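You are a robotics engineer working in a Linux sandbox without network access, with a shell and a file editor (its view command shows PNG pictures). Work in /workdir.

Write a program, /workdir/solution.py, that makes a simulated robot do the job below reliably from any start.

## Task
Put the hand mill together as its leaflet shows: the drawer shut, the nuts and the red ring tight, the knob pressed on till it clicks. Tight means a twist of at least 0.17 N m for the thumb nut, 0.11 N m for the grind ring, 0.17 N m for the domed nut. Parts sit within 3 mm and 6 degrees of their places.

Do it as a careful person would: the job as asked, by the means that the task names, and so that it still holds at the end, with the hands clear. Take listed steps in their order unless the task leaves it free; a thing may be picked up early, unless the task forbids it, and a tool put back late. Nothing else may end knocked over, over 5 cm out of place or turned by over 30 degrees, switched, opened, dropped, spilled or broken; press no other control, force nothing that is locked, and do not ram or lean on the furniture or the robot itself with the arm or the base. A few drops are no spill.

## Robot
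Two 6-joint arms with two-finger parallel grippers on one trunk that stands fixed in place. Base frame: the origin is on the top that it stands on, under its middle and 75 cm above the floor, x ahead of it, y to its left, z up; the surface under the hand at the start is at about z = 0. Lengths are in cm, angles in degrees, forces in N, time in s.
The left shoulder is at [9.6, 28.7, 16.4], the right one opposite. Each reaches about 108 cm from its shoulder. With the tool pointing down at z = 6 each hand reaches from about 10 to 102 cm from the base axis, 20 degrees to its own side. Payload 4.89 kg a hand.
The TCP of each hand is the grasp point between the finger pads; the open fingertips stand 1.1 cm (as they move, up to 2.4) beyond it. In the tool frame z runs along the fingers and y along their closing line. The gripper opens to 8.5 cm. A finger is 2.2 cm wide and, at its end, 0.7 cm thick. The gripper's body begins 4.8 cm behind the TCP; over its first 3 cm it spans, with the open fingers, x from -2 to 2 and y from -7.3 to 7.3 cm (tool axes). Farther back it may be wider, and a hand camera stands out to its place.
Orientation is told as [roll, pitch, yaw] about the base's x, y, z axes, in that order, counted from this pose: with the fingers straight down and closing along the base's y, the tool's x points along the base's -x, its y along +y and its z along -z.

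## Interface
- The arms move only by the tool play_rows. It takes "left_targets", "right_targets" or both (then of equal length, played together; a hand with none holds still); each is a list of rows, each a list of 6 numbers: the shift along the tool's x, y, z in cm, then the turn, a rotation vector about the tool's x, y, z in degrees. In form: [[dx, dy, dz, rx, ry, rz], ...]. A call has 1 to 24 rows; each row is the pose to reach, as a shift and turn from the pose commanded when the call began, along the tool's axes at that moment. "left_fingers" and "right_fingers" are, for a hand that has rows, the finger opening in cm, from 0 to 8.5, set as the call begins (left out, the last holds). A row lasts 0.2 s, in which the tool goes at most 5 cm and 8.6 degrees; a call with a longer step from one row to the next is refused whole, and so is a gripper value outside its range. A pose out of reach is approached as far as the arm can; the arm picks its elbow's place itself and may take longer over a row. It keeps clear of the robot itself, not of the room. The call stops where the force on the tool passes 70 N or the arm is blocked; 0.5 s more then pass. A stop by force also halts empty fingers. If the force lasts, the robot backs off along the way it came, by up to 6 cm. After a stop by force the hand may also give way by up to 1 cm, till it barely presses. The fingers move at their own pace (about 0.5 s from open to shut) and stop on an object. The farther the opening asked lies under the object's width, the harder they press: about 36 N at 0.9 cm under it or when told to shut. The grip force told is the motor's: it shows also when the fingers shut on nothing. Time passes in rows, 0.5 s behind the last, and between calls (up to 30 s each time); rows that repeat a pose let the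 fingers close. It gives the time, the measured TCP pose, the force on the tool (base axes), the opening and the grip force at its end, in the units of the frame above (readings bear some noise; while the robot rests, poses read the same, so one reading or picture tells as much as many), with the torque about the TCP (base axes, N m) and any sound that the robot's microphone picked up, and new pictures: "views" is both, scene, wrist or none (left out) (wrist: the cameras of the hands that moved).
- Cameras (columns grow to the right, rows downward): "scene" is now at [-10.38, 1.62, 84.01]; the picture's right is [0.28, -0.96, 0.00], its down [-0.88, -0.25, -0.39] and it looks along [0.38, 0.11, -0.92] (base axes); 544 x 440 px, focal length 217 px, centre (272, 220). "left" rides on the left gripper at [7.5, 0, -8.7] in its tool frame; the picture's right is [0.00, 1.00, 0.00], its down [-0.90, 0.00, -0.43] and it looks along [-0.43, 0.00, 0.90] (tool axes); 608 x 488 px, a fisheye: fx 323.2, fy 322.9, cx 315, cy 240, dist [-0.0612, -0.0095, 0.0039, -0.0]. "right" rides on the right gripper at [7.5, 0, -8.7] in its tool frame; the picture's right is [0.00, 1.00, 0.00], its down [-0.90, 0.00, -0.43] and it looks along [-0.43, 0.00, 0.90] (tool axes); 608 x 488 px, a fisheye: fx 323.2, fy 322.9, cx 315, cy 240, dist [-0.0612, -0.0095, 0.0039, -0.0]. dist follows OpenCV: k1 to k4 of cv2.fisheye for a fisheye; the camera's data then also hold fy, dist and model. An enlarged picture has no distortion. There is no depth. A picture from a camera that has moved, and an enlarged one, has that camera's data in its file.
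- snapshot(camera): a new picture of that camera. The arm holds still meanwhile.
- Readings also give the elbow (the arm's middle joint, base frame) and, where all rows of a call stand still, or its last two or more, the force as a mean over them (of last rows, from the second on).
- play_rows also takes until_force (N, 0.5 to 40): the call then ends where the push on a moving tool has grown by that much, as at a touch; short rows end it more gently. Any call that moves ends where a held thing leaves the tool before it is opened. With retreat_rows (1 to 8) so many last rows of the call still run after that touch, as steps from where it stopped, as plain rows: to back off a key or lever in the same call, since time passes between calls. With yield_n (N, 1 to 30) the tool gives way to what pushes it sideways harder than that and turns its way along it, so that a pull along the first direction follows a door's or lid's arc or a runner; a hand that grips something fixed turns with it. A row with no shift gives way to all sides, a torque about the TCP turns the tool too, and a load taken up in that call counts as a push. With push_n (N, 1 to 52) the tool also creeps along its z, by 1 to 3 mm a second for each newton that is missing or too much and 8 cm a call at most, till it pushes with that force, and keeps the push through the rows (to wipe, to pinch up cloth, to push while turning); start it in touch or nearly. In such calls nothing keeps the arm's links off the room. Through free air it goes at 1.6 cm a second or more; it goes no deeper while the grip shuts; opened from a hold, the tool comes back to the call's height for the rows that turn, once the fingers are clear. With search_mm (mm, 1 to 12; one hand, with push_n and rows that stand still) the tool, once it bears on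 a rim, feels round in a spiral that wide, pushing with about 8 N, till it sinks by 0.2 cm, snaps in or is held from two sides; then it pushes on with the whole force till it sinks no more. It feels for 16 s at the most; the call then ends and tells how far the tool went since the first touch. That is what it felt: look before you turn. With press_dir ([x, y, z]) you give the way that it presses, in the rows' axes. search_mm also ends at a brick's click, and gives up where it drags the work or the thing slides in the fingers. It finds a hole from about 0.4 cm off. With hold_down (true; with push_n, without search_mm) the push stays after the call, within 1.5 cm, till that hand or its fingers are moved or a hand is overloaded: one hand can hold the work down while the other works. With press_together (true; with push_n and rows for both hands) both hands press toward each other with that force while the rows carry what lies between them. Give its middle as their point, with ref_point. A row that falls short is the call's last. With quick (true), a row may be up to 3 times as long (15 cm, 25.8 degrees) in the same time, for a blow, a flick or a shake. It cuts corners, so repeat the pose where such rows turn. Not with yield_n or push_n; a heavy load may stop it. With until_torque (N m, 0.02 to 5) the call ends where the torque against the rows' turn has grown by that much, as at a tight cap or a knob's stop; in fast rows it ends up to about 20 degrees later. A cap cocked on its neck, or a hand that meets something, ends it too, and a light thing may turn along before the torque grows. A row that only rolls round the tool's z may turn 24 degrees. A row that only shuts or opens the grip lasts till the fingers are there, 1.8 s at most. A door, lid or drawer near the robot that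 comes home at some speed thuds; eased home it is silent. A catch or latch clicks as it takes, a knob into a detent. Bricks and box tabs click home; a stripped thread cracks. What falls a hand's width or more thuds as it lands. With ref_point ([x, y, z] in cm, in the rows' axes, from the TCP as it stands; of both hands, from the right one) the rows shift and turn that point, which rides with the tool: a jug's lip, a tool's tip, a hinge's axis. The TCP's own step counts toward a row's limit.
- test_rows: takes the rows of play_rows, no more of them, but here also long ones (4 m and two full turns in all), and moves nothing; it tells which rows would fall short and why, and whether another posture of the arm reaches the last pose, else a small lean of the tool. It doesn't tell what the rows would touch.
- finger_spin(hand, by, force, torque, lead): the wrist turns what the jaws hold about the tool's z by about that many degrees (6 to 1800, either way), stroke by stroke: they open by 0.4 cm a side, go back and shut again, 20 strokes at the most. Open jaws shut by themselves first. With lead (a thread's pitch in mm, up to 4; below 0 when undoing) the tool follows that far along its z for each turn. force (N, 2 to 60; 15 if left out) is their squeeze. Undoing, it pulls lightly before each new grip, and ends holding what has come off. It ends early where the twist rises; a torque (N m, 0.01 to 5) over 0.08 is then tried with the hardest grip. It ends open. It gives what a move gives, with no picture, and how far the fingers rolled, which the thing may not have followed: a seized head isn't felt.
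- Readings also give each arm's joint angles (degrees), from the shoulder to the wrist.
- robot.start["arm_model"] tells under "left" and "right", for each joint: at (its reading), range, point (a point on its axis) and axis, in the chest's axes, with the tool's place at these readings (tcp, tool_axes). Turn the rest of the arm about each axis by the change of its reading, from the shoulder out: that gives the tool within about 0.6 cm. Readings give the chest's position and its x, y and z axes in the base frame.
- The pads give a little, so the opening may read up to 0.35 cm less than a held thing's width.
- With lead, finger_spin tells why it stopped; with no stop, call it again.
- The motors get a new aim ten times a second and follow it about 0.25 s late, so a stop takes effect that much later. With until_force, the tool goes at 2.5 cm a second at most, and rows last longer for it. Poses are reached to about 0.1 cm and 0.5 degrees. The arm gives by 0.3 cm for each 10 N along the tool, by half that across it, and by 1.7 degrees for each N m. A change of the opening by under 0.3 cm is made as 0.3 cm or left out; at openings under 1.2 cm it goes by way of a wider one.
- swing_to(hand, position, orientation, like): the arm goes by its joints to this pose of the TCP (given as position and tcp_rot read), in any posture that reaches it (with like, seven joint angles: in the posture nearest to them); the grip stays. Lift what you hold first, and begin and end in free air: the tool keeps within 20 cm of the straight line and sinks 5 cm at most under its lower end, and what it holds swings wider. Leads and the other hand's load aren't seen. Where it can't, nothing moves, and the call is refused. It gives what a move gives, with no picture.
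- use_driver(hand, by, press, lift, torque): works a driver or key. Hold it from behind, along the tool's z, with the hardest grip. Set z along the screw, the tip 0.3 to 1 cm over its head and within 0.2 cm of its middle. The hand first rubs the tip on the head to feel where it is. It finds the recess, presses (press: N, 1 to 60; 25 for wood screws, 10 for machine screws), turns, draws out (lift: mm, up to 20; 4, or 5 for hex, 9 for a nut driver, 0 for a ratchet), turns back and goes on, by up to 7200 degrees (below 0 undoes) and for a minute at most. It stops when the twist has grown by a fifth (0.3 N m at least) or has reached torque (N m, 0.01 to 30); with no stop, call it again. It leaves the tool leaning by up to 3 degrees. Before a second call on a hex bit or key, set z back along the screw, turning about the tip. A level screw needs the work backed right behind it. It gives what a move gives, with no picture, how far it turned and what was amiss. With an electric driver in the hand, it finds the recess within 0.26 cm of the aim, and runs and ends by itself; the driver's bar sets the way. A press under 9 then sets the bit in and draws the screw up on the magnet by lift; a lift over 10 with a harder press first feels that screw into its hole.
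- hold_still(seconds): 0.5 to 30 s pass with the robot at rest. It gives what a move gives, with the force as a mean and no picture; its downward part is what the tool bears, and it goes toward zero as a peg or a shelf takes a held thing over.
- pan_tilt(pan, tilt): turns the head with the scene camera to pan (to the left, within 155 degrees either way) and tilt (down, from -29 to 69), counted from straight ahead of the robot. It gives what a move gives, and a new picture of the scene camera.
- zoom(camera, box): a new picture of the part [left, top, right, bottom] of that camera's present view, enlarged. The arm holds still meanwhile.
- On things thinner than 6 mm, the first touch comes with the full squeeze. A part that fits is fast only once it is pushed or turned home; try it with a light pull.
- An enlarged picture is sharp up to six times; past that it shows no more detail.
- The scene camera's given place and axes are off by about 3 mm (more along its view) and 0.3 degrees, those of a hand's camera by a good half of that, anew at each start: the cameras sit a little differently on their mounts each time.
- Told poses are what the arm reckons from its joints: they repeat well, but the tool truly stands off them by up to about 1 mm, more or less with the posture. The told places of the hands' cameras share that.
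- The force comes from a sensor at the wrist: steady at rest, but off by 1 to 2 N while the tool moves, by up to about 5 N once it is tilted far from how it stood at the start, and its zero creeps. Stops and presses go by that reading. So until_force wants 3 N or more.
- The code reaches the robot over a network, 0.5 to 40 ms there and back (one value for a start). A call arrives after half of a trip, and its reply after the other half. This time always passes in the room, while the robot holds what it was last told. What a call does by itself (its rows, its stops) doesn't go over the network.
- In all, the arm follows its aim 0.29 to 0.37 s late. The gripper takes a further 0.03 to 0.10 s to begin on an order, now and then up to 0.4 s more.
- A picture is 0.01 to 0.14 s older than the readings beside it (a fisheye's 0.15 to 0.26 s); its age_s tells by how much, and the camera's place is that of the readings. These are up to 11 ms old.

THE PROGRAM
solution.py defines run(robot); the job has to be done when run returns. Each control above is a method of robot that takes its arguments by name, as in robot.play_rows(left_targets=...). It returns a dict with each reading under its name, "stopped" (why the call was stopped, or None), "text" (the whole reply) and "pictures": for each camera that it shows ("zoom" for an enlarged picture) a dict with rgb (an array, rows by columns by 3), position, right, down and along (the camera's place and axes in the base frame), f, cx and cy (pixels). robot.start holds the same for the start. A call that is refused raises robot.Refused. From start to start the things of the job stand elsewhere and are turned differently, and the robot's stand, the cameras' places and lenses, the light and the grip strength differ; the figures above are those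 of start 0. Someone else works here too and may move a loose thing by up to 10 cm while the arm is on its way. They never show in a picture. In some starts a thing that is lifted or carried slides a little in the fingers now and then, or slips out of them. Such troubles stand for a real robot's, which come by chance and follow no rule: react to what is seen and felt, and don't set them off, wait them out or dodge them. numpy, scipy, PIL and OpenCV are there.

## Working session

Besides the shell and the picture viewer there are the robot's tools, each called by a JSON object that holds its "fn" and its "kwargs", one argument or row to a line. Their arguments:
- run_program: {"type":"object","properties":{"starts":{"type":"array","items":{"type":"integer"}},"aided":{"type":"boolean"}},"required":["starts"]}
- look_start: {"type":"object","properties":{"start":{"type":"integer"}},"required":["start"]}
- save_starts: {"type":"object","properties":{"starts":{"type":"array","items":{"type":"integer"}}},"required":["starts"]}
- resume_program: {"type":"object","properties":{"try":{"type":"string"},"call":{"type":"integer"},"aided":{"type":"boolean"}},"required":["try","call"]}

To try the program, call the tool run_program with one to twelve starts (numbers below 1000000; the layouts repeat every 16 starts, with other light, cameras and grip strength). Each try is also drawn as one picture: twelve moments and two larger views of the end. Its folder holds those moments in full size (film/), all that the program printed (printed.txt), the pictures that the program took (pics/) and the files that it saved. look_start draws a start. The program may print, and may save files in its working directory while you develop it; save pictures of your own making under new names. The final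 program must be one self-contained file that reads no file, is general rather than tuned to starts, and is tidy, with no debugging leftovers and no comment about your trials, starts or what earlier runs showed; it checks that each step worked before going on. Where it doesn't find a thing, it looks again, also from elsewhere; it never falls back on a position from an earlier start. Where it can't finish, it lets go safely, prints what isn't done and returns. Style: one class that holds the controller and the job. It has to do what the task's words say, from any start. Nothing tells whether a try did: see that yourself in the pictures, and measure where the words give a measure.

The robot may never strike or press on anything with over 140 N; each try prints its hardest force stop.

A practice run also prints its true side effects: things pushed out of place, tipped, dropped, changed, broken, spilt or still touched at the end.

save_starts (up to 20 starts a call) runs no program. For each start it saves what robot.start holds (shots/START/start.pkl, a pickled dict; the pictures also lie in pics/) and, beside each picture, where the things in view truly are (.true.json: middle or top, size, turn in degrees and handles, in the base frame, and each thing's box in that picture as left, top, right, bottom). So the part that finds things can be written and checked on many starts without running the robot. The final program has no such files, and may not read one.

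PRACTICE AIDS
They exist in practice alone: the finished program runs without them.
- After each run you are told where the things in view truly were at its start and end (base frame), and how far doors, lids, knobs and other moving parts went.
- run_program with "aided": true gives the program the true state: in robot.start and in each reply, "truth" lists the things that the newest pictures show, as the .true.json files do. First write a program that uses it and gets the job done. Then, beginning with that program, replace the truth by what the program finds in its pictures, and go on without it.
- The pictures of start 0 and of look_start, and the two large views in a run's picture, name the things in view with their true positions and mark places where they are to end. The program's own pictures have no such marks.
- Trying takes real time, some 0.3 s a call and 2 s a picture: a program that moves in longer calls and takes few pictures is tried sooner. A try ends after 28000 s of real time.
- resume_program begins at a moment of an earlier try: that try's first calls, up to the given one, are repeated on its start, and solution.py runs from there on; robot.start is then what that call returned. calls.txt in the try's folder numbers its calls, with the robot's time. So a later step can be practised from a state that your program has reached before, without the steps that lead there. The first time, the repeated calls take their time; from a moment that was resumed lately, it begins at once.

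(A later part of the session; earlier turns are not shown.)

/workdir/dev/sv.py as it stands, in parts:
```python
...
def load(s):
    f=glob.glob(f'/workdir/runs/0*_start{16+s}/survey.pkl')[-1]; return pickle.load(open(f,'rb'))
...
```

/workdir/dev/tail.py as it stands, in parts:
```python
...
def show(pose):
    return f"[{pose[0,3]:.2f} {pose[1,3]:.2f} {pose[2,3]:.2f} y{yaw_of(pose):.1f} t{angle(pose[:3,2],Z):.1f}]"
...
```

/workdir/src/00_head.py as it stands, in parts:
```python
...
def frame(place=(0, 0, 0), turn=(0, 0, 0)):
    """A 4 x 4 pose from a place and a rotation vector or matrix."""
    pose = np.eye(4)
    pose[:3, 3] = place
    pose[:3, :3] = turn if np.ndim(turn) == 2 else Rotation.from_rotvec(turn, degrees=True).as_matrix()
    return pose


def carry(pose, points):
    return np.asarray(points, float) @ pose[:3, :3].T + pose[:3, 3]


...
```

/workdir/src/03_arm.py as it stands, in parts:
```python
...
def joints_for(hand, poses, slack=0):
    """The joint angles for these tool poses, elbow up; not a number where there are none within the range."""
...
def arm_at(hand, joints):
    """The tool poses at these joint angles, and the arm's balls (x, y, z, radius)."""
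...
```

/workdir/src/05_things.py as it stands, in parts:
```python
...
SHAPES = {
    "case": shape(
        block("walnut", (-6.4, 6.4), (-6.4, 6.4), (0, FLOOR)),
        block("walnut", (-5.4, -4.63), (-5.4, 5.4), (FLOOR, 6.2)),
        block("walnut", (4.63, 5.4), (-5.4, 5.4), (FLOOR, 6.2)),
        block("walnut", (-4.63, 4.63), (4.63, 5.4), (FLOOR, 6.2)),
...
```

```bash
cd /workdir; ls runs/056_start141 runs/056_start141/film | head -40; cat src/03_arm.py; cat src/10_robot.py
```

```text
runs/056_start141:
calls.txt
dbg
film
film.png
log.txt
pics
printed.txt
solution.py

runs/056_start141/film:
00_719s.png
01_758s.png
02_798s.png
03_798s.png
04_841s.png
05_887s.png
06_935s.png
07_984s.png
08_1038s.png
09_1038s.png
10_1093s.png
11_1103s.png
# ------------------------------------------------------------------ the arms, as balls
# The figures are those of the right arm; the left one is its mirror image.
SHOULDER = np.array([6.0, -42.0, 16.4])
UPPER_ARM, FOREARM, WRIST_SIDE, WRIST_OUT, HAND_LENGTH = 42.5, 39.2, 13.4, 10.0, 24.2
JOINT_RANGE = np.array([[-60, -80, 12, -60, 18, -170], [150, 100, 158, 265, 162, 170]])
SHOULDER_BALLS, UPPER_BALLS = 14, 22
BASES = np.array([[6, y, z, r] for y in (-42, 42) for z, r in ((2, 7.7), (8, 6.2), (14, 6.2), (19, 6.2))])
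MAST = np.array([[x, 0, z, 4.6 if z < 18 else 3.6] for x, z in np.linspace((1, 1), (-13, 81), 21)])
OTHER = {"left": "right", "right": "left"}
MIRROR = {"left": np.array([1, -1, 1, 1]), "right": np.ones(4)}
HAND_CAMERA = frame((7.535, 0, -8.705), -25.5 * Y) @ frame(turn=90 * Z)


def joints_for(hand, poses, slack=0):
    """The joint angles for these tool poses, elbow up; not a number where there are none within the range."""
    poses = np.asarray(poses) * np.outer(MIRROR[hand], MIRROR[hand])
    x, z = poses[..., :3, 0], poses[..., :3, 2]
    wrist = poses[..., :3, 3] - HAND_LENGTH * z - SHOULDER
    with np.errstate(invalid="ignore"):
        pan = np.arctan2(wrist[..., 1], wrist[..., 0]) - np.arcsin(WRIST_SIDE / np.hypot(wrist[..., 0], wrist[..., 1]))
        ahead, side = heading(np.degrees(pan)), heading(np.degrees(pan) + 90)
        out = unit(np.cross(z, side))
        end = wrist - WRIST_OUT * out
        far, high = dot(end, ahead), end[..., 2]
        elbow = np.arccos((far ** 2 + high ** 2 - UPPER_ARM ** 2 - FOREARM ** 2) / (2 * UPPER_ARM * FOREARM))
        lift = np.arctan2(far, high) - np.arctan2(FOREARM * np.sin(elbow), UPPER_ARM + FOREARM * np.cos(elbow))
        bend = (lift + elbow + np.arctan2(out[..., 2], dot(out, ahead)) + 1.3) % (2 * np.pi) - 1.3
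        roll = np.arctan2(dot(np.cross(x, out), z), -dot(x, out))
        joints = np.degrees(np.stack([pan, lift, elbow, bend, np.arccos(dot(z, side)), roll], -1))
    inside = ((joints > JOINT_RANGE[0] - slack) & (joints < JOINT_RANGE[1] + slack)).all(-1, keepdims=True)
    return np.where(inside, joints, np.nan)


def arm_at(hand, joints):
    """The tool poses at these joint angles, and the arm's balls (x, y, z, radius)."""
    pan, lift, elbow, bend, nod, roll = np.radians(np.moveaxis(joints, -1, 0))[..., None]
    ahead, side = heading(joints[..., 0]), heading(joints[..., 0] + 90)
    upper, lower, out = (np.sin(a) * ahead + np.cos(a) * Z
                         for a in (lift, lift + elbow, lift + elbow - bend + np.pi / 2))
    z = np.sin(nod) * np.cross(side, out) + np.cos(nod) * side
    x = -np.cos(roll) * out - np.sin(roll) * np.cross(z, out)
    knee = SHOULDER + UPPER_ARM * upper
    end = knee + FOREARM * lower
    wrist = end + WRIST_SIDE * side + WRIST_OUT * out
    poses = np.zeros((*z.shape[:-1], 4, 4))
    poses[..., :3, :], poses[..., 3, 3] = np.stack([x, np.cross(z, x), z, wrist + HAND_LENGTH * z], -1), 1
    limbs = ((SHOULDER + 0 * side, side, 0, 16.5, 6.2), (SHOULDER + 13.8 * side, upper, 3, UPPER_ARM, 5.6),
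             (knee, side, 0, 16.5, 6.4), (knee + 0.7 * side, lower, 3, FOREARM, 4.6), (end, side, -2, 13, 4.4),
             (wrist, out, -12.5, 0, 4.4), (wrist, z, -2.5, 9, 4.2))
    balls = []
    for start, way, low, high, radius in limbs:
        centres = start[..., None, :] + np.linspace(low, high, int((high - low) / 3) + 2)[:, None] * way[..., None, :]
        balls.append(np.concatenate([centres, np.full_like(centres[..., :1], radius)], -1))
    return poses * np.outer(MIRROR[hand], MIRROR[hand]), np.concatenate(balls, -2) * MIRROR[hand]


def looking_at(target, far, yaw, lean):
    """The tool's pose that has the target so far off in the middle of its camera's view."""
    return hand_pose(target, yaw, lean) @ frame(-carry(HAND_CAMERA, far * unit([0, -0.08, 1])))


def fingertip(opening):
    """How far the fingertips stand beyond the TCP at this opening."""
    return np.sqrt(5.714 ** 2 - (opening / 2 - 0.49) ** 2) - 3.2045


def row_of_balls(start, end, radius, xs=(0,)):
    count = int(np.linalg.norm(np.subtract(end, start)) / radius) + 2
    return [[x, y, z, radius] for x in xs for y, z in np.linspace(start, end, count)]


@functools.cache
def gripper_balls(opening):
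    pad, tip = opening / 2, fingertip(opening)
    knuckle = np.interp(opening, (0, 4, 8.5), (5.7, 6.3, 6.45)), np.interp(opening, (0, 4, 8.5), (-6.8, -7.9, -9.3))
    half = np.array(
        row_of_balls((pad + 0.35, tip - 0.35), (pad + 0.35, tip - 3.7), 0.35, (-0.75, -0.25, 0.25, 0.75))
        + row_of_balls((pad + 0.8, tip - 1.3), (pad + 0.8, tip - 4.3), 0.65, (-0.3, 0.3))
        + row_of_balls((pad + 0.8, tip - 4.3), (pad + 2.65, tip - 5.2), 0.7, (-0.7, 0.7))
        + row_of_balls((pad + 2.65, tip - 5.2), knuckle, 0.7, (-0.7, 0.7))
        + row_of_balls((pad + 0.8, tip - 4.5), (1.3, -8), 0.7, (-1.3, 0, 1.3))
        + row_of_balls(knuckle, (3, -8.5), 0.8)
        + row_of_balls((0.6, -6), (2.6, -9), 1.2, (-0.9, 0.9)))
    body = (row_of_balls((0, -11.3), (0, -14), 3.9) + row_of_balls((-0.7, -8.7), (0.7, -8.7), 1.4, (-4.1,))
            + row_of_balls((0, -10.6), (0, -11), 1.9, (-3.8, 4.3, 6.1))
            + row_of_balls((0, -9.7), (0, -10.6), 1.9, (8.1,)))
    return np.vstack([half, half * [1, -1, 1, 1], body])


def placed(poses, balls):
    centres = balls[:, :3] @ np.swapaxes(poses[..., :3, :3], -1, -2) + poses[..., None, :3, 3]
    return np.concatenate([centres, np.broadcast_to(balls[:, 3:], (*centres.shape[:-1], 1))], -1)


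def drawn_back(hand, pan):
    """The tool's pose and the arm's balls when it is parked, high and to its own side."""
    pose, arm = arm_at(hand, np.array([pan, -10, 84, 74, 90, pan]))
    return Record(pose=pose, balls=np.vstack([placed(pose, gripper_balls(8.5)), arm]))


def apart(balls, others):
    """The least gap between two sets of balls, for each posture."""
    a, b = balls[..., :3], others[..., :3]
    squares = dot(a, a)[..., :, None] + dot(b, b)[..., None, :] - 2 * a @ np.swapaxes(b, -1, -2)
    return ((np.sqrt(np.abs(squares)) - others[..., None, :, 3]).min(-1) - balls[..., 3]).min(-1)


def covers(balls, points, eye, margin):
    """For each point and ball: whether the ball, grown by the margin, lies between the point and the eye."""
    rays, centres = points - eye, balls[:, :3] - eye
    lengths = np.linalg.norm(rays, axis=1, keepdims=True)
    along = rays @ centres.T / lengths
    nearest = np.clip(along, 0, lengths)
    return dot(centres, centres) - nearest * (2 * along - nearest) < (balls[:, 3] + margin) ** 2


def behind(balls, points, eye, margin):
    return covers(balls, points, eye, margin).any(1)


def strain(joints):
    """How awkward these postures are."""
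    return (((joints - JOINT_RANGE.mean(0)) / np.ptp(JOINT_RANGE, axis=0) * 2) ** 4).sum(-1) * 0.6


def crossing(hand, place):
    """How awkward it is for the hand to reach over to a place on the other's side."""
    return max(place[1] * MIRROR[hand][1], 0) / 80


class MillBuilder:
    """The controller of both arms, and the job."""

    def __init__(self, robot):
        self.robot, self.now = robot, robot.start
        self.aim = {hand: self.tool(hand) for hand in HANDS}
        self.load = dict.fromkeys(HANDS)
        self.mount = {camera: np.eye(4) for camera in (*HANDS, "scene")}
        self.grey = {camera: np.full(3, 105.0) for camera in self.mount}
        self.lens = {camera: self.view_of(camera, shot) for camera, shot in robot.start["pictures"].items()}
        self.parked = {hand: drawn_back(hand, min(self.joints(hand)[0], 0)) for hand in HANDS}
        self.way_out, self.stops = dict.fromkeys(HANDS), {hand: [] for hand in HANDS}
        self.things, self.last_seen = {}, {}
        self.walls, self.right_edge = np.zeros((0, 3)), np.inf
        self.bay, self.crank_yaw, self.heard = None, 0, ""
        self.failures, self.random = 0, np.random.default_rng(0)

    def whim(self, count=None):
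        """Random costs that grow once a step has failed twice, so that the next try goes another way."""
        return self.random.uniform(0, 0.7 * max(self.failures - 1, 0), count)

    # ---------------------------------------------------------------- readings and plain moves
    def call(self, control, **arguments):
        reply = getattr(self.robot, control)(**arguments)
        self.heard += "".join(row for row in reply["text"].splitlines() if row.startswith("heard"))
        if "left_position" in reply:
            self.now = reply
        return reply

    def tool(self, hand):
        turn = Rotation.from_euler("xyz", self.now[hand + "_tcp_rot"], degrees=True).as_matrix()
        return frame(self.now[hand + "_position"], turn * [-1, 1, -1])

    def joints(self, hand):
        return np.delete(self.now[hand + "_joint angles"], 2)

    def opening(self, hand):
        return float(np.clip(self.now[hand + "_opening"], 0, 8.5))

    def force(self, hand):
        return np.array(self.now[hand + "_ft_force"])

    def play(self, hand, poses, fingers=None, **options):
        """Takes the tool through the poses. Returns why it stopped early, or None."""
        if fingers is not None:
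            options[hand + "_fingers"] = float(np.clip(fingers, 0, 8.5))
        for first in range(0, len(poses), 24):
            steps = inverse(self.aim[hand]) @ np.array(poses[first:first + 24])
            rows = [[*map(float, step[:3, 3]), *map(float, turn_of(step))] for step in steps]
            stopped = self.call("play_rows", **{hand + "_targets": rows}, **options)["stopped"]
            goal, there = self.aim[hand] @ steps[-1], self.tool(hand)
            arrived = not stopped and "push_n" not in options and np.less(gap(goal, there), (0.5, 2)).all()
            self.aim[hand] = between(there, goal, 0.7) if arrived else there
            if stopped:
                return stopped
        return None

    def glide(self, hand, goal, step=4.0, **options):
        return self.play(hand, [*line(self.aim[hand], goal, step), goal], **options)

    def nudge(self, hand, by, step=4.0, **options):
        return self.glide(hand, shifted(self.aim[hand], by), step, **options)

    def set_fingers(self, hand, opening):
        self.play(hand, [self.aim[hand]] * 3, opening)

    # ---------------------------------------------------------------- keeping clear
    def body(self, hand):
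        """The balls of an arm as it stands."""
        gripper = placed(self.tool(hand), gripper_balls(round(self.opening(hand), 1)))
        return np.vstack([gripper, arm_at(hand, self.joints(hand))[1]])

    def obstacles(self, without=()):
        clouds = [carry(thing.pose, thing.form.cloud) for name, thing in self.things.items()
                  if name not in without and thing.grip is None]
        return cKDTree(np.vstack([self.walls, *clouds]), balanced_tree=False, compact_nodes=False)

    def room(self, hand, joints, opening, obstacles, load=None, other=None):
        """How much room the hand, its arm and its load have at these joint angles, 2.5 cm at the most."""
        room, valid = np.full(len(joints), -9.0), np.isfinite(joints).all(-1)
        if not valid.any():
            return room
        poses, arm = arm_at(hand, joints[valid])
        gripper = gripper_balls(round(opening, 1))
        gripper = gripper + np.outer(0.05 * np.maximum(-gripper[:, 2] - 2, 0), [0, 0, 0, 1])
        small, large = placed(poses, gripper[gripper[:, 3] < 1.3]), placed(poses, gripper[gripper[:, 3] >= 1.3])
        held, rooms = [] if load is None else [placed(poses, load)], [np.full(len(poses), 2.5)]
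        for balls in (small, large, *held, arm + [0, 0, 0, 0.5]):
            near = obstacles.query(balls[..., :3], distance_upper_bound=balls[..., 3].max() + 2.5)[0]
            rooms.append((np.minimum(near, balls[..., 2]) - balls[..., 3]).min(1))
        hand_balls = np.concatenate([small[:, ::5], large[:, ::2], *held], 1)
        moving = np.concatenate([hand_balls, arm[:, SHOULDER_BALLS:]], 1)
        beside = BASES if other is None else np.vstack([BASES, other[other[:, 3] > 0.5][::2]])
        rooms += [apart(moving, MAST) + 1.0, apart(moving, beside) - 2.4, apart(hand_balls, arm[:, :UPPER_BALLS]) - 2.2]
        room[valid] = np.min(rooms, 0)
        return room

    def carried(self, hand):
        """The balls of what the hand holds, in the tool's axes."""
        thing = self.load[hand]
        return None if thing is None else placed(thing.grip, load_balls(thing.kind))

    def over_mill(self, hand, poses):
        """How much, from 0 to 1, the hand's load hangs over the mill, where a fall would do most harm."""
        if self.load[hand] is None:
            return 0.0
        return 1 - ramp(np.linalg.norm((poses - self.things["case"].pose)[..., :2, 3], axis=-1), 5, 11)

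    @staticmethod
    def shaft(hand, pose, room_on):
        """Joint angles, each with its room, that lead straight up from the pose, or aside from what hangs over it."""
        def step_to(steps, least):
            way = joints_for(hand, [shifted(pose, step) for step in steps], slack=4)
            room = room_on(way)
            return room.max() > least and (steps[room.argmax()], way[room.argmax()], room.max())
        stops, found = [], step_to([0 * Z], -8)
        while found and len(stops) < 21:
            pose, stops = shifted(pose, found[0]), [*stops, found[1:]]
            found = (step_to([1.5 * Z], min(stops[0][1], 0.15) - 0.12)
                     or step_to(1.2 * heading(np.arange(0, 360, 45)), stops[-1][1] + 0.1))
        return stops

    def route(self, hand, goal, opening):
        """Joint angles that lead to the goal: straight up, across, straight down. None if no way is clear."""
        obstacles, other, load = self.obstacles(), self.body(OTHER[hand]), self.carried(hand)
        marks = np.array([[0, 0, 0, 0], [7, 0, -9, 0], [0, 6, -6, 0]])

        def room_on(way):
            return self.room(hand, way, opening, obstacles, load, other)

        def allowed(way, ends, growth):
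            """The room to ask for on the way: what there is at its ends, and more with the distance from them."""
            places = placed(arm_at(hand, np.vstack([way, *(end[0] for end in ends)]))[0], marks)
            return np.min([room - 0.1 + growth * np.linalg.norm(places[:-2] - place, axis=-1).max(1)
                           for (_, room), place in zip(ends, places[-2:])], 0)
        shafts = [self.shaft(hand, pose, room_on) for pose in (self.aim[hand], goal)]
        stops = [{min(k, len(shaft) - 1) for k in (0, 2, 5, 9, 14, 20) if shaft} for shaft in shafts]
        bends = np.vstack([np.zeros(6), np.outer((1, 2), (8, -14, 6, -8, 0, 0)),
                           np.random.default_rng(0).normal((-5, -10, -5, 0, 0, 0), (18, 12, 15, 15, 10, 25), (30, 6))])
        options = []
        for i, j, k in itertools.product(*stops, range(len(bends))):
            first, last = shafts[0][i][0], shafts[1][j][0]
            middle = (first + last) / 2 + bends[k]
            if np.less(JOINT_RANGE[0], middle).all() and np.less(middle, JOINT_RANGE[1]).all():
                length = np.abs([first - middle, last - middle]).max(1).sum()
                options.append((2 * (i + j + k) + length, i, j, middle))
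        best, lowest = None, np.inf
        for tried, (cost, i, j, middle) in enumerate(sorted(options, key=lambda option: option[0])):
            if cost >= lowest or (best is not None and tried > 60):
                break
            tops = shafts[0][i], shafts[1][j]
            way = np.vstack([np.linspace(a, b, int(np.abs(a - b).max() / 2.5) + 2)
                             for a, b in itertools.pairwise([tops[0][0], middle, tops[1][0]])])
            least = np.minimum(allowed(way, tops, 0.15), 0.8)
            if (room_on(way[2::5]) > least[2::5]).all() and ((room := room_on(way)) > least).all():
                cost += 40 * max((np.minimum(allowed(way, (shafts[0][0], shafts[1][0]), 0.1), 2.5) - room).max(), 0)
                cost += 8 * np.sum(self.over_mill(hand, arm_at(hand, way)[0]))
                if cost < lowest:
                    rise, fall = ([joints for joints, _ in shaft[:k + 1]] for shaft, k in zip(shafts, (i, j)))
                    best, lowest = np.vstack([rise, way, fall[::-1]]), cost
        return best

    def travel(self, hand, goal, fingers=None, needed=True):
        """Goes to the goal through free air. Unless it is needed, it may return False for want of a way."""
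        way = self.route(hand, goal, max(fingers or 0, self.opening(hand)))
        if way is None:
            if needed:
                raise RuntimeError(f"the {hand} hand has no clear way")
            return False
        poses, rows = arm_at(hand, way)[0], [self.aim[hand]]
        for pose, following in itertools.pairwise(poses):
            if np.greater(gap(rows[-1], following), (4.5, 7)).any():
                rows += list(line(rows[-1], pose, 4.5))
        rows += [*line(rows[-1], goal, 2.5), goal]
        self.way_out[hand] = None
        self.stops[hand].append(rows[0])
        stopped = self.play(hand, rows[1:], fingers)
        if stopped or np.greater(gap(self.tool(hand), goal), (1, 4)).any():
            raise RuntimeError(f"the {hand} hand did not arrive: {stopped}")
        self.way_out[hand] = goal[:3, 3]
        return True

    def back_out(self, hand):
        """Goes straight back to where the hand's last travel ended."""
        if self.way_out[hand] is not None:
            self.nudge(hand, self.way_out[hand] - self.aim[hand][:3, 3], 1.2)

    def is_parked(self, hand):
        return gap(self.tool(hand), self.parked[hand].pose)[0] < 3

    def park(self, hand):
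        """Draws the hand back. If no way leads there, it first returns to the stops that it came by."""
        stops = self.stops[hand][-4:]
        while not (self.is_parked(hand) or self.travel(hand, self.parked[hand].pose, needed=not stops)):
            self.travel(hand, stops.pop(), needed=False)
```

```bash
cd /workdir; cat src/40_grip.py; cat dev/e12.py
```

```text
    # ---------------------------------------------------------------- taking hold
    def station(self, hand, poses, width, opening, obstacles, others, limit):
        """The best of these tool poses to come straight down to, and its cost, if that is under the limit.
        The open hand has to clear the obstacles, and the fingers should not shut on the others."""
        joints = joints_for(hand, poses)
        costs = np.nan_to_num(strain(joints) + np.abs(joints[:, 5] - self.joints(hand)[5]) / 900, nan=np.inf)
        order = [k for k in np.argsort(costs) if costs[k] < limit]
        shut = frame((0, 0, fingertip(width) - fingertip(opening)))
        best, arm = None, self.parked[OTHER[hand]].balls
        rooms = self.room(hand, joints_for(hand, poses[order] @ shut), opening, obstacles, None, arm)
        for k, room in zip(order, rooms):
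            if room > 0.11 and costs[k] < limit:
                above = [shifted(poses[k], up * Z) for up in (0.6, 1.3, 2.2, 3.5, 5, 6.5, 8, 10, 12.5)]
                room = self.room(hand, joints_for(hand, above), opening, obstacles, None, arm).min()
                beside = self.room(hand, joints[[k]], width, others)[0]
                cost = costs[k] + 4 * max(0.45 - room, 0) + 10 * max(0.1 - beside, 0)
                if room > 0.11 and cost < limit:
                    best, limit = poses[k], cost
        return best, np.inf if best is None else limit

    def plan(self, thing, goals, steepest=180, hands=HANDS, worst=MAKESHIFT):
        """A grip that serves both to take the thing and to set it down at one of the goals, or None."""
        starts, options = thing.pose @ likenesses(thing.kind), []
        for grip in grips_of(thing.kind):
            if abs(grip.lean) <= steepest and grip.cost < worst:
                ends = [(poses @ grip.pose) for poses in (starts, goals)]
                ends = [poses[poses[:, 2, 2] < (-0.45 if grip.cost < MAKESHIFT else -0.05)] for poses in ends]
                ends = [poses[(placed(poses, gripper_balls(round(grip.width, 1))[::3]) @ [0, 0, 1, -1]).min(1) > 0.1]
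                        for poses in ends]
                if all(len(poses) for poses in ends):
                    slant = sum(angle(poses[:, :3, 2], -Z).min() for poses in ends)
                    options.append((grip.cost + slant / 70 + self.whim(), grip, ends))
        obstacles = self.obstacles(), self.obstacles([thing.name])
        distaste = {hand: crossing(hand, thing.pose[:3, 3]) + 2 * self.whim() for hand in hands}
        best, lowest = None, np.inf
        for least, grip, ends in sorted(options, key=lambda option: option[0]):
            for hand, play in itertools.product(hands, (1.5, 0.7)):
                cost, found = least + (play < 1) * 0.7 + distaste[hand], {}
                openings = min(grip.width + play, 8.5), min(grip.width + 0.7, 8.5)
                for end in (0, 1) if len(starts) < len(goals) else (1, 0):
                    if cost < lowest:
                        found[end], more = self.station(hand, ends[end], grip.width, openings[end], obstacles[end],
                                                        obstacles[1], lowest - cost)
                        cost += more
                if cost < lowest:
                    best, lowest = Record(hand=hand, grip=grip, take=found[0], put=found[1], opening=openings[0]), cost
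            if least > lowest - 0.4:
                break
        return best

    def take(self, thing, plan):
        """Picks the thing up after a last look at it."""
        hand, grip = plan.hand, plan.grip
        self.park(OTHER[hand])
        self.travel(hand, shifted(plan.take, 6.5 * Z), plan.opening)
        view = self.picture(hand, carry(thing.pose, thing.form.corners))
        give = (0.3, 0.3, 0.02, 0.1, 0.1, 0 if thing.kind in BANDS else 2)
        pose, share = self.fit(thing.form, thing.pose, [view], give, (0.3, 0.15, 0.08, 0.06), self.screens(thing.name))
        self.trace("last look", thing, [view], pose, share)
        goal, thing.pose = pose @ inverse(thing.pose) @ plan.take, pose
        trouble = "is not where it was"
        if share > 0.25:
            self.glide(hand, shifted(goal, (min(thing.form.size, 2.0) + 1.0) * Z), 2.0)
            trouble = "was met too early"
            if not (self.glide(hand, goal, 0.4, until_force=9) and gap(self.tool(hand), goal)[0] > 0.25):
                self.set_fingers(hand, 0)
                off = abs(self.opening(hand) - grip.width + 0.05)
                trouble = "was missed" if off > min(0.35, grip.width / 2) else None
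        if trouble:
            self.forget(thing)
            raise RuntimeError(f"the {thing.name} {trouble}")
        thing.grip, thing.pinch, thing.width = inverse(grip.pose), grip.point, self.opening(hand)
        thing.home = goal @ thing.grip
        thing.grip[:3, 3] += (carry(inverse(self.tool(hand)) @ goal, carry(thing.grip, grip.point))
                              - carry(thing.grip, grip.point)) * [1, 0, 1]
        self.load[hand], thing.fitted = thing, False
        self.lift(hand)

    def lift(self, hand):
        """Takes what the hand has gripped straight up, as far as there is room."""
        thing = self.load[hand]
        heights = (1.5, 2.7) if thing.name == "case" else (1.5, 2.7, 4, 5.2, 6.5)
        shaft = [shifted(self.aim[hand], up * Z) for up in heights]
        room = self.room(hand, joints_for(hand, shaft, slack=4), thing.width, self.obstacles(), self.carried(hand),
                         self.body(OTHER[hand]))
        top = shaft[np.cumprod(room > min(room[0], 0.3) - 0.1).sum() - 1]
        self.way_out[hand] = top[:3, 3]
        if self.play(hand, [*line(self.aim[hand], shaft[0], 0.5), *line(shaft[0], top, 1.5), top]):
            raise RuntimeError(f"the {thing.name} did not come up")
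        self.check_hold(hand)

    def holds(self, hand):
        return self.load[hand] is not None and self.opening(hand) > self.load[hand].width / 2

    def check_hold(self, hand):
        """Looks how the thing sits in the fingers."""
        thing = self.load[hand]
        view = self.picture(hand, carry(self.tool(hand) @ thing.grip, thing.form.corners))
        pose, share = self.fit_load(thing, view)
        self.trace("in hand", thing, [view], pose, share, view.tool @ thing.grip, view.tool)
        least = 0.5 if thing.kind in ("drawer", "bridge", "crank") else 0.2
        if share < least or self.opening(hand) < thing.width - 0.3:
            raise RuntimeError(f"the {thing.name} has slipped")
        thing.grip = inverse(view.tool) @ pose

    def fit_load(self, thing, view):
        """The pose of a held thing, which may have slid or swung between the pads, and the share of its edges seen."""
        form, start, axes, large = thing.form, view.tool @ thing.grip, view.tool[:3, :3], thing.form.size > 3
        give = (0.2, 0.02, 0.05, 0.1, 3 if large else 0.3, 0 if thing.kind in BANDS else 0.5)
        if thing.kind in ("case", "drawer"):
            give = (0.2, 0.1, 0.1, 3, 3, 2)
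        pose, share = self.fit(form, start, [view], give, (0.3, 0.2, 0.1, 0.06, 0.05), (), axes, thing.pinch)
        swings = range(-14, 15, 2) if large else [0]
        poses = [turned(start, swing * axes[:, 1], carry(start, thing.pinch)) for swing in swings]
        slides = grid_round((0, 0), (0.6, 0.4 * large), 0.08) @ axes.T[[0, 2, 1]]
        rough, = self.likeliest(form, poses, [view], (), 0.03, slides)
        slid = self.fit(form, rough, [view], give, (0.1, 0.06, 0.05), (), axes, thing.pinch)
        return slid if slid[1] > share + 0.1 else (pose, share)

    def let_go(self, hand, play=0.7):
        thing = self.load[hand]
        thing.pose, thing.grip, self.load[hand] = self.tool(hand) @ thing.grip, None, None
        self.set_fingers(hand, self.opening(hand) + play)

    def lower(self, hand, goal):
        """Takes the held part down through the goal till it meets something. Returns how far it stays above it."""
        thing = self.load[hand]
        for force in (4, 5, 6):
            self.glide(hand, shifted(goal, -0.9 * Z) @ inverse(thing.grip), 0.2, until_force=force)
            self.call("hold_still", seconds=0.5)
            if not self.holds(hand):
                raise RuntimeError(f"the {thing.name} has slipped")
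            left = (self.tool(hand) @ thing.grip)[2, 3] - goal[2, 3]
            self.brief(hand, f"lowered {thing.name} {left:.2f}")
            if left < 0.2:
                break
        return left

    def set_down(self, hand, pose):
        """Sets the hand's load on the table at about this pose, lets go and draws back, out of its way if it tips."""
        self.travel(hand, shifted(pose, 1.5 * Z) @ inverse(self.load[hand].grip))
        self.lower(hand, pose)
        self.let_go(hand)
        if 30 < tilt_of(pose) < 80:
            self.nudge(hand, -4 * self.aim[hand][:3, 2], 1.0)
        self.nudge(hand, 6 * Z, 1.5)
        self.way_out[hand] = None

    # ---------------------------------------------------------------- setting parts aside
    def standing(self, without):
        """The ground plan of the mast and of all else that stands on the table, as points."""
        points = np.vstack([self.obstacles(without).data, MAST[0, :3] + 6 * heading(np.arange(0, 360, 15))])
        return np.unique((points[points[:, 2] < 15] * [1, 1, 0] / 0.7).round(), axis=0) * 0.7

    def work_places(self, step):
        """Points of the table within easy reach, clear of the arms' shoulders."""
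        places = grid_round((self.foot() - 18, self.things["board"].pose[1, 3] + 18), (18, 32), step)
        return places[(np.linalg.norm(places[:, None, :2] - BASES[:, :2], axis=-1).min(1) > 30) & (places[:, 0] > 15)]

    def free_places(self, thing, count):
        """Five handy places for a part, spread over so many of the best."""
        places = self.work_places(2.0)
        free = np.minimum(cKDTree(self.standing([thing.name])).query(places)[0], bay_gaps(self.bay, places).min(0))
        costs = (np.linalg.norm(places - thing.pose[:3, 3], axis=1) / 12 + np.abs(places[:, 0] - 35) / 8
                 - 2 * np.minimum(free - thing.form.size, 4))
        return thinned(places[np.argsort(costs)[:count]], 5)[0]

    def plan_aside(self, thing):
        """A plan that sets a part upright on a free, handy place. As a step toward that it may lay the part
        on its side, or just carry it there as it lies."""
        tilted = tilt_of(thing.pose) > 5
        places = self.free_places(thing, 25 if tilted else 12)

        def goals(tilts, places=places, yaws=range(0, 360, 20)):
            return np.array([resting(thing.kind, *way) for way in itertools.product(tilts, yaws, places)])

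        def righting(thing):
            axes = [Y] if thing.kind in BANDS else [X, -X, Y, -Y]
            tilts = (91.8,) if thing.kind == "spindle" else (0, 20) if thing.kind in BANDS else (0, 20, 45, 62)
            plans = (self.plan(thing, goals(np.unique(np.multiply(tilt, axes), axis=0)), worst=np.inf)
                     for tilt in (tilts if tilted else tilts[:1]))
            return next(filter(None, plans), None)
        if (plan := righting(thing)) or not tilted:
            return plan
        if thing.kind in BANDS and tilt_of(thing.pose) > 70:
            for place, yaw in itertools.product(places, range(0, 360, 45)):
                side = goals([90 * Y], [place], [yaw])
                if (plan := self.plan(thing, side)) and righting(new_thing(thing.name, side[0])):
                    return plan
        tilt = tilt_of(thing.pose) * Y if thing.kind in BANDS else turn_of(thing.pose)
        return self.plan(thing, goals([tilt]), worst=np.inf)

    def shift(self, thing, plan):
        """Carries a thing to another place on the table, and sees how it has come to stand."""
        self.say("shift", thing.name, plan.hand, plan.grip.lean, show(plan.take), show(plan.put))
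        self.take(thing, plan)
        self.set_down(plan.hand, plan.put @ inverse(plan.grip.pose))
        if thing.name == "case":
            self.find_mill(plan.hand, self.aim[plan.hand], carry(thing.pose, DECK * Z))
        else:
            self.forget(thing)
            self.find(thing.name, [thing.pose])

    def ready(self, name, planner):
        """The part, and the planner's plan for it. A part that lies tilted or awkwardly is first set aside."""
        for _ in range(5):
            thing = self.located(name)
            if plan := planner(thing):
                return thing, plan
            if not (plan := self.plan_aside(thing)):
                self.forget(thing)
                raise RuntimeError(f"there is no way to take the {name}")
            self.shift(thing, plan)
        raise RuntimeError(f"there is no way to bring the {name} to the mill")

def run(robot):
    b = revive(robot, "053_start141/state_9.pkl")
    def move(name, tilts, only=None):
        global grips_of
        th = b.located(name); places = b.free_places(th, 25); real = grips_of
        if only: grips_of = lambda k: [g for g in real(k) if only(g)]
        plan = b.plan(th, np.array([resting(th.kind, t or tilt_of(th.pose) * Y, y, p) for t in tilts for y in range(0, 360, 20) for p in places]), worst=np.inf)
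        grips_of = real
        b.say("MOVE", name, plan and (plan.grip.width, plan.grip.cost))
        if plan: b.shift(th, plan)
    def build():
        for name in ("spring", "collar", "ring", "first nut", "knob", "bridge"):
            try:
                move(name, [(90, 0, 0) if name == "bridge" else (0, 90, 0)], (lambda g: abs(g.lean) == 45) if name == "bridge" else None)
                if name != "bridge": move(name, [None], lambda g: g.cost >= 3)
            except Exception as e: print("move failed", e); b.brief("left"); b.brief("right"); b.attempt(b.recover)
            b.say("RIGHT", name, b.attempt(b.ready, name, b.plan_seat))
    b.build = build
    logged(b)
```

```bash
cd /workdir; cat dev/off.py; cat dev/tail.py; tail -20 runs/056_start141/printed.txt | cut -c1-300
```

```text
"""offline access to the program's code"""
import glob,sys; sys.path.insert(0,'/workdir/dev')
exec("".join(open(f).read() for f in sorted(glob.glob('/workdir/src/[0-8]*.py')))+open('/workdir/dev/tail.py').read())
from sheet import sheet
def blank(cls=None):
    b=object.__new__(cls or Dev); b.things={}; b.load=dict.fromkeys(HANDS); b.walls=np.zeros((0,3)); b.mount={c:np.eye(4) for c in (*HANDS,'scene')}; b.now={"time_s":0}; b.failures=0; b.random=np.random.default_rng(0); return b
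b=blank()
def drawn(view,items,gain=1.25,r=18):
    im=(255*np.clip(view.rgb/255*gain,0,1)**.8).astype(np.uint8)
    for form,pose in items:
        for u,v in project(view,b.outline(form,pose,view)[0])-.5: cv2.circle(im,(int(u*16),int(v*16)),r,(0,255,0),-1,cv2.LINE_AA,4)
    return im


# ======================= development only
import sys, os, pickle, json, time, traceback
sys.path.insert(0, "/workdir/dev")
np.set_printoptions(suppress=True, linewidth=200, precision=2)
KIND = {"mill case": "case", "grounds drawer": "drawer", "mill spindle": "spindle", "cone burr": "cone", "ring burr": "burr", "bean hopper": "hopper", "bearing bridge": "bridge", "mill spring": "spring", "mill crank": "crank", "thumb nut": "nut", "grind ring": "ring", "domed nut": "dome", "crank knob": "knob", "spring collar": "collar", "mill parts board": "board"}
def truth_pose(t):
    k = KIND[t["name"]]; yaw = t["yaw"]
    p = frame(turn=yaw * Z); p[:3, 3] = np.array(t["centre"]) - p[:3, :3] @ SHAPES[k].middle
    p[2, 3] = t["foot_top_z"][0]
    return p
def show(pose):
    return f"[{pose[0,3]:.2f} {pose[1,3]:.2f} {pose[2,3]:.2f} y{yaw_of(pose):.1f} t{angle(pose[:3,2],Z):.1f}]"
class Dev(MillBuilder):
    count = 0; shots = 0; t0 = time.time()
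    def call(self, control, **a):
        r = MillBuilder.call(self, control, **a); self.count += 1
        if "truth" in r and r.get("pictures"): self.truth = r["truth"]
        if r["stopped"] and "as was asked" not in r["stopped"]: print("  STOP", self.count, control, r["stopped"][:200])
        for l in r["text"].splitlines():
            if l.startswith("heard") or "out of reach" in l or "short" in l: print("  NOTE", self.count, l[:200])
        return r
    def say(self, *a): print(f"#{self.count} {self.now['time_s']:.0f}s/{time.time()-self.t0:.0f}", *a, flush=True)
    def brief(self, h, tag=""):
        r = self.now
        extra = [l for l in r["text"].split("\n") if not l.startswith(("left_", "right_", "chest", "head", "time_s")) and "joints allow" not in l]
        self.say(tag, r[h + "_position"], r[h + "_tcp_rot"], "F", r[h + "_ft_force"], "T", r[h + "_ft_torque"], "o", r[h + "_opening"], r[h + "_grasp_force"], *extra)
    def draw(self, view, items, tag):
        im = (255 * np.clip(view.rgb / 255 * 1.2, 0, 1) ** .8).astype(np.uint8)
        for form, pose, screens in items:
            P, _ = self.outline(form, pose, view, screens)
            for u, v in project(view, P) - .5: cv2.circle(im, (int(u * 16), int(v * 16)), 18, (0, 255, 0), -1, cv2.LINE_AA, 4)
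        self.shots += 1; os.makedirs("dbg", exist_ok=True)
        cv2.imwrite(f"dbg/{self.shots:03d}_{self.count}_{tag.replace(' ', '_')}.jpg", im[:, :, ::-1])
    def trace(self, tag, thing, views, pose, share, before=None, axes=np.eye(4), form=None):
        before = thing.pose if before is None else before
        self.say(tag, thing.name, show(pose), f"share {share:.2f} moved", (pose[:3, 3] - before[:3, 3]) @ axes[:3, :3], turn_of(pose @ inverse(before)) @ axes[:3, :3], self.nearest_truth(thing.kind, pose))
        for v in views: self.draw(v, [(form or thing.form, pose, self.screens(thing.name))], tag + " " + thing.name)
        self.keep(tag + " " + thing.name, views, name=thing.name, pose=pose, before=before, truth=getattr(self, "truth", None))
    def tell(self, *names, camera="scene"):
        self.call("snapshot", camera=camera)
        for t in self.truth:
            if KIND.get(t["name"]) in names: print("     truth", KIND[t["name"]], t["centre"], t["yaw"], t["tilt"], t["foot_top_z"])
    def seed(self, start):
        T = json.load(open(f"/workdir/dev/truth/{start % 16}.json")); walls = []
        for t in T:
            k = KIND.get(t["name"])
            if k:
                n = k if k != "nut" else "second nut" if "first nut" in self.things else "first nut"
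                self.things[n] = new_thing(n, truth_pose(t))
            if t["name"] == "hand mill leaflet": self.things["leaflet"] = new_thing("leaflet", resting("leaflet", tilts_of("leaflet")[0], t["yaw"] + 90, (t["centre"][0] - 2.0, t["centre"][1], 0)))
        self.fence()
    def keep(self, tag, views, **more):
        self.shots += 1; os.makedirs("dbg", exist_ok=True)
        if KEEP: pickle.dump(dict(tag=tag, views=[Record(**{**vars(v), "layers": {}}) for v in views], things={n: t.pose for n, t in self.things.items() if t.grip is None}, **more), open(f"dbg/{self.shots:03d}_{tag.replace(' ', '_')}.pkl", "wb"))
    def nearest_truth(self, kind, pose):
        c = carry(pose, SHAPES[kind].middle); T = [t for t in getattr(self, "truth", []) if KIND.get(t["name"]) == kind]
        if not T: return ""
        t = min(T, key=lambda t: np.linalg.norm(t["centre"] - c)); return f"| true err {np.array(t['centre']) - c} yaw {t['yaw']:.0f} tilt {t['tilt']}"
    def judge(self, name, views, guess, f):
        self.say("judge", name, len(views), views[0].camera[0], show(f.pose), f"score {f.score:.2f} lead {f.lead:.2f} colour {f.colour:.2f}", self.nearest_truth(kind_of(name), f.pose))
        for v in views[-2 if len(views) == 2 else -1:]: self.draw(v, [(SHAPES[kind_of(name)], f.pose, self.screens(name))], "judge " + name)
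        self.keep("judge " + name, views, name=name, guess=guess, found=f, truth=getattr(self, "truth", None))
    first = 0; last = 99
    def skip(self, number, what):
        if not self.first <= number <= self.last: return True
        self.save(str(number)); self.say("STEP", number, what)
    def save(self, tag):
        state = {k: v for k, v in self.__dict__.items() if k not in ("robot", "now", "truth", "first", "last", "t0")}; state["lens"] = {k: Record(**{**vars(v), "layers": {}}) for k, v in self.lens.items()}
        pickle.dump(state, open(f"state_{tag}.pkl", "wb"))
    def restore(self, path):
        self.__dict__.update(pickle.load(open("/workdir/runs/" + path, "rb")))
        if "rest" in self.__dict__: self.parked = {h: drawn_back(h, p) for h, p in self.__dict__.pop("rest").items()}
        self.__dict__.setdefault("stops", {h: [] for h in HANDS})
        for t in self.things.values(): t.form = SHAPES[t.kind]
        for h in HANDS: self.aim[h] = between(self.tool(h), self.aim[h], 1.0) if gap(self.tool(h), self.aim[h])[0] < .15 else self.tool(h)
def revive(robot, path, cls=None):
    if "pictures" not in robot.start or len(robot.start["pictures"]) < 3: robot.start["pictures"] = {}
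    if "left_position" not in robot.start: robot.start.update(robot.hold_still(seconds=0.5)); robot.start["pictures"] = {}
    b = (cls or Dev)(robot); b.restore(path); return b
def which(robot):
    T = [t for t in robot.start["truth"] if t["name"] in KIND]
    for s in range(16):
        U = json.load(open(f"/workdir/dev/truth/{s}.json"))
        if all(any(u["name"] == t["name"] and np.abs(np.subtract(u["centre"], t["centre"])).max() < .35 for u in U) for t in T): return s
KEEP = True
class Stress(Dev):
    """opens the fingers on purpose in the first travel, to exercise the recovery"""
    doom = None; rate = 0.33; dropped = None
    def take(self, thing, plan):
        if self.dropped is None:
            self.dropped = set(); self.dice = np.random.default_rng(int(abs(self.lens["scene"].f[0]) * 1000))
        Dev.take(self, thing, plan)
        if thing.name != "case" and thing.name not in self.dropped and self.dice.random() < self.rate:
            self.dropped.add(thing.name); self.doom = self.dice.integers(2, 20)
    def play(self, hand, poses, fingers=None, **options):
        if self.doom and self.load[hand] and len(poses) > 5:
            k, self.doom = min(self.doom, len(poses) - 3), None
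            Dev.play(self, hand, poses[:k], fingers)
            self.say("DROP", self.load[hand].name, k, len(poses), show(self.tool(hand) @ self.load[hand].grip))
            Dev.play(self, hand, poses[k:k + 3], self.opening(hand) + 0.9)
            self.set_fingers(hand, 0)
            return "dropped on purpose"
        return Dev.play(self, hand, poses, fingers, **options)
def logged(b):
    out, sys.stdout = sys.stdout, open("log.txt", "w")
    try: b.build()
    except Exception: traceback.print_exc(file=sys.stdout)
    b.say("END"); sys.stdout.close(); sys.stdout = out
    print("".join(l[:110].rstrip() + "\n" for l in open("log.txt") if l.startswith(("trying", "Stopped", "The hand", "Traceback")) or "Error" in l)[-900:])
```

View /workdir/runs/056_start141/film/10_1093s.png

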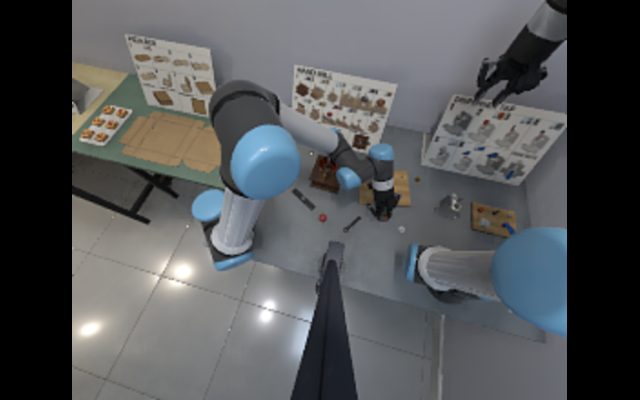

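```bash
cd /workdir; cat > /tmp/t.py <<'E'
exec(open('/workdir/dev/off.py').read())
import pickle
sys.modules['__main__'].Record=Record
try:
    S=pickle.load(open('/workdir/runs/053_start141/state_9.pkl','rb'))
except Exception as e:
    import types; m=types.ModuleType('solution'); m.__dict__.update(globals()); sys.modules['solution']=m; print(e)
    S=pickle.load(open('/workdir/runs/053_start141/state_9.pkl','rb'))
for pos,rot in (([25.11,-16.37,4.17],[1.2,-30,-140.8]),([24.9,-15.88,2.94],[0.8,-29.8,-140.5]),([24.78,-15.46,4.21],[0.8,-29.8,-140.5])):
    T=frame(pos,Rotation.from_euler('xyz',rot,degrees=True).as_matrix()*[-1,1,-1])
    j=joints_for('left',T[None]); print(j)
    _,arm=arm_at('left',j[0])
    for n,t in S['things'].items():
        c=carry(t.pose,SHAPES[t.kind].cloud); d=np.linalg.norm(arm[:,None,:3]-c,axis=-1)-arm[:,None,3]
        i,k=np.unravel_index(d.argmin(),d.shape)
        if d.min()<8: print(n,round(d.min(),2),i,arm[i],c[k])
    d=np.linalg.norm(arm[:,None,:3]-S['walls'],axis=-1)-arm[:,None,3]; i,k=np.unravel_index(d.argmin(),d.shape); print('walls',d.min(),i,arm[i],S['walls'][k])
print(show(S['things']['leaflet'].pose), show(S['things']['case'].pose))
print(arm[:, :].round(1)[22:60])
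E
python /tmp/t.py 2>&1 | tail -70; grep -n "leaflet" dev/truth/13.json | head; python - <<'E'
import json
for t in json.load(open('/workdir/dev/truth/13.json')):
    if 'leaflet' in t['name'] or 'case' in t['name']: print(t)
E
```

```text
[[ 47.33  27.45 110.   136.84  59.98 -93.31]]
case 7.5 43 [38.71  9.46 25.23  4.4 ] [41.81 10.24 13.77]
spindle 2.87 42 [36.73  7.63 25.23  4.6 ] [36.66 10.35 18.28]
walls 20.878520412074366 60 [ 30.8  -11.32  17.33   4.2 ] [ 30.97 -35.93  12.5 ]
[[ 47.23  28.26 111.06 138.38  60.2  -93.31]]
case 6.46 43 [38.48  9.83 24.1   4.4 ] [41.81 10.26 13.77]
spindle 1.68 42 [36.5   7.99 24.1   4.6 ] [36.63 10.35 18.28]
hopper 7.73 42 [36.5   7.99 24.1   4.6 ] [36.56  6.88 11.82]
walls 21.08207618064508 60 [ 30.59 -10.91  16.13   4.2 ] [ 30.97 -35.93  12.5 ]
[[ 47.03  26.45 111.4  136.78  60.21 -93.54]]
case 7.74 43 [38.3  10.26 25.39  4.4 ] [41.81 10.29 13.77]
spindle 2.78 42 [36.32  8.42 25.39  4.6 ] [36.61 10.36 18.28]
walls 21.7096374656435 60 [ 30.47 -10.49  17.4    4.2 ] [ 29.97 -35.93  12.5 ]
[62.18 12.81 13.20 y-1.3 t60.0] [36.71 10.53 0.05 y177.2 t0.0]
[[18.9 28.2 54.5  6.4]
 [16.9 26.3 54.5  6.4]
 [14.9 24.4 54.5  6.4]
 [12.9 22.5 54.5  6.4]
 [10.9 20.7 54.5  6.4]
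 [ 8.8 18.8 54.5  6.4]
 [ 6.8 16.9 54.5  6.4]
 [19.8 26.2 52.2  4.6]
 [21.  24.8 50.2  4.6]
 [22.3 23.5 48.1  4.6]
 [23.6 22.1 46.   4.6]
 [24.9 20.7 44.   4.6]
 [26.1 19.4 41.9  4.6]
 [27.4 18.  39.8  4.6]
 [28.7 16.6 37.8  4.6]
 [30.  15.3 35.7  4.6]
 [31.2 13.9 33.7  4.6]
 [32.5 12.5 31.6  4.6]
 [33.8 11.2 29.5  4.6]
 [35.   9.8 27.5  4.6]
 [36.3  8.4 25.4  4.6]
 [38.3 10.3 25.4  4.4]
 [36.5  8.6 25.4  4.4]
 [34.6  6.9 25.4  4.4]
 [32.8  5.2 25.4  4.4]
 [31.   3.4 25.4  4.4]
 [29.2  1.7 25.4  4.4]
 [27.3  0.  25.4  4.4]
 [25.3  1.6 25.4  4.4]
 [27.  -0.2 25.4  4.4]
 [28.7 -2.1 25.3  4.4]
 [30.4 -3.9 25.3  4.4]
 [32.1 -5.7 25.3  4.4]
 [33.8 -7.6 25.2  4.4]
 [34.8 -6.7 27.4  4.2]
 [33.7 -7.7 24.9  4.2]
 [32.6 -8.6 22.4  4.2]
 [31.6 -9.6 19.9  4.2]]
1:[{"name": "mill case", "centre": [36.7, 10.9, 6.9], "size": [12.8, 12.8, 13.7], "yaw": 178.0, "tilt": 0, "foot_top_z": [0.0, 13.7]}, {"name": "grounds drawer", "centre": [16.2, 28.5, 1.9], "size": [9.0, 11.6, 3.8], "yaw": 48.0, "tilt": 0, "foot_top_z": [0.0, 3.8]}, {"name": "mill spindle", "centre": [45.5, -20.9, 6.8], "size": [1.6, 1.6, 12.8], "yaw": -79.0, "tilt": 0, "foot_top_z": [0.4, 13.2]}, {"name": "cone burr", "centre": [38.3, 26.3, 0.9], "size": [2.8, 2.8, 1.8], "yaw": -123.0, "tilt": 0, "foot_top_z": [0.0, 1.8]}, {"name": "ring burr", "centre": [23.7, 40.6, 0.9], "size": [4.2, 4.2, 1.8], "yaw": 49.0, "tilt": 0, "foot_top_z": [0.0, 1.8]}, {"name": "bean hopper", "centre": [15.0, 7.8, 2.1], "size": [7.8, 7.8, 4.2], "yaw": -65.0, "tilt": 0, "foot_top_z": [0.0, 4.2]}, {"name": "bearing bridge", "centre": [37.8, 35.3, 0.9], "size": [12.6, 2.4, 1.8], "yaw": 131.0, "tilt": 0, "foot_top_z": [0.0, 1.8]}, {"name": "mill spring", "centre": [47.9, 21.3, 0.6], "size": [1.5, 1.5, 1.2], "yaw": 56.0, "tilt": 0, "foot_top_z": [0.0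, 1.2]}, {"name": "spring collar", "centre": [21.4, -23.8, 0.4], "size": [2.2, 2.2, 0.9], "yaw": 9.0, "tilt": 0, "foot_top_z": [0.0, 0.9]}, {"name": "mill crank", "centre": [18.6, -4.4, 1.1], "size": [9.3, 2.0, 2.2], "yaw": -34.0, "tilt": 0, "foot_top_z": [0.0, 2.2]}, {"name": "thumb nut", "centre": [38.4, -29.4, 0.7], "size": [2.2, 2.2, 1.4], "yaw": -99.0, "tilt": 0, "foot_top_z": [0.0, 1.4]}, {"name": "thumb nut", "centre": [47.9, 2.7, 0.7], "size": [2.2, 2.2, 1.4], "yaw": 177.0, "tilt": 0, "foot_top_z": [0.0, 1.4]}, {"name": "grind ring", "centre": [50.2, 27.3, 0.7], "size": [3.4, 3.4, 1.4], "yaw": 77.0, "tilt": 0, "foot_top_z": [0.0, 1.4]}, {"name": "domed nut", "centre": [35.0, -20.8, 2.3], "size": [2.4, 2.4, 1.7], "yaw": -21.0, "tilt": 0, "foot_top_z": [1.4, 3.1]}, {"name": "crank knob", "centre": [19.0, -17.5, 1.5], "size": [2.8, 2.8, 3.0], "yaw": -89.0, "tilt": 0, "foot_top_z": [0.0, 3.0]}, {"name": "hand mill leaflet", "centre": [64.2, 12.9, 13.3], "size": [42.0, 19.3, 26.5], "yaw": -91.0, "tilt": 0, "foot_top_z": [0.0, 26.5]}, {"name": "mill parts board", "centre": [38.6, -14.2, 1.1], "size": [21.5, 17.0, 2.1], "yaw": -79.0, "tilt": 0, "foot_top_z": [0.0, 2.1]}, {"name": "pizza box lid flap", "centre": [38.5, 58.5, 0.2], "handles": [[38.5, 57.1, 0.2]], "moves": "turns", "axis": [-1.0, 0.0, 0.0], "pivot": [38.5, 60.6, 0.2], "now": 0.0, "shut_open": [90.0, 0.0]}]
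{'name': 'mill case', 'centre': [36.7, 10.9, 6.9], 'size': [12.8, 12.8, 13.7], 'yaw': 178.0, 'tilt': 0, 'foot_top_z': [0.0, 13.7]}
{'name': 'hand mill leaflet', 'centre': [64.2, 12.9, 13.3], 'size': [42.0, 19.3, 26.5], 'yaw': -91.0, 'tilt': 0, 'foot_top_z': [0.0, 26.5]}
```

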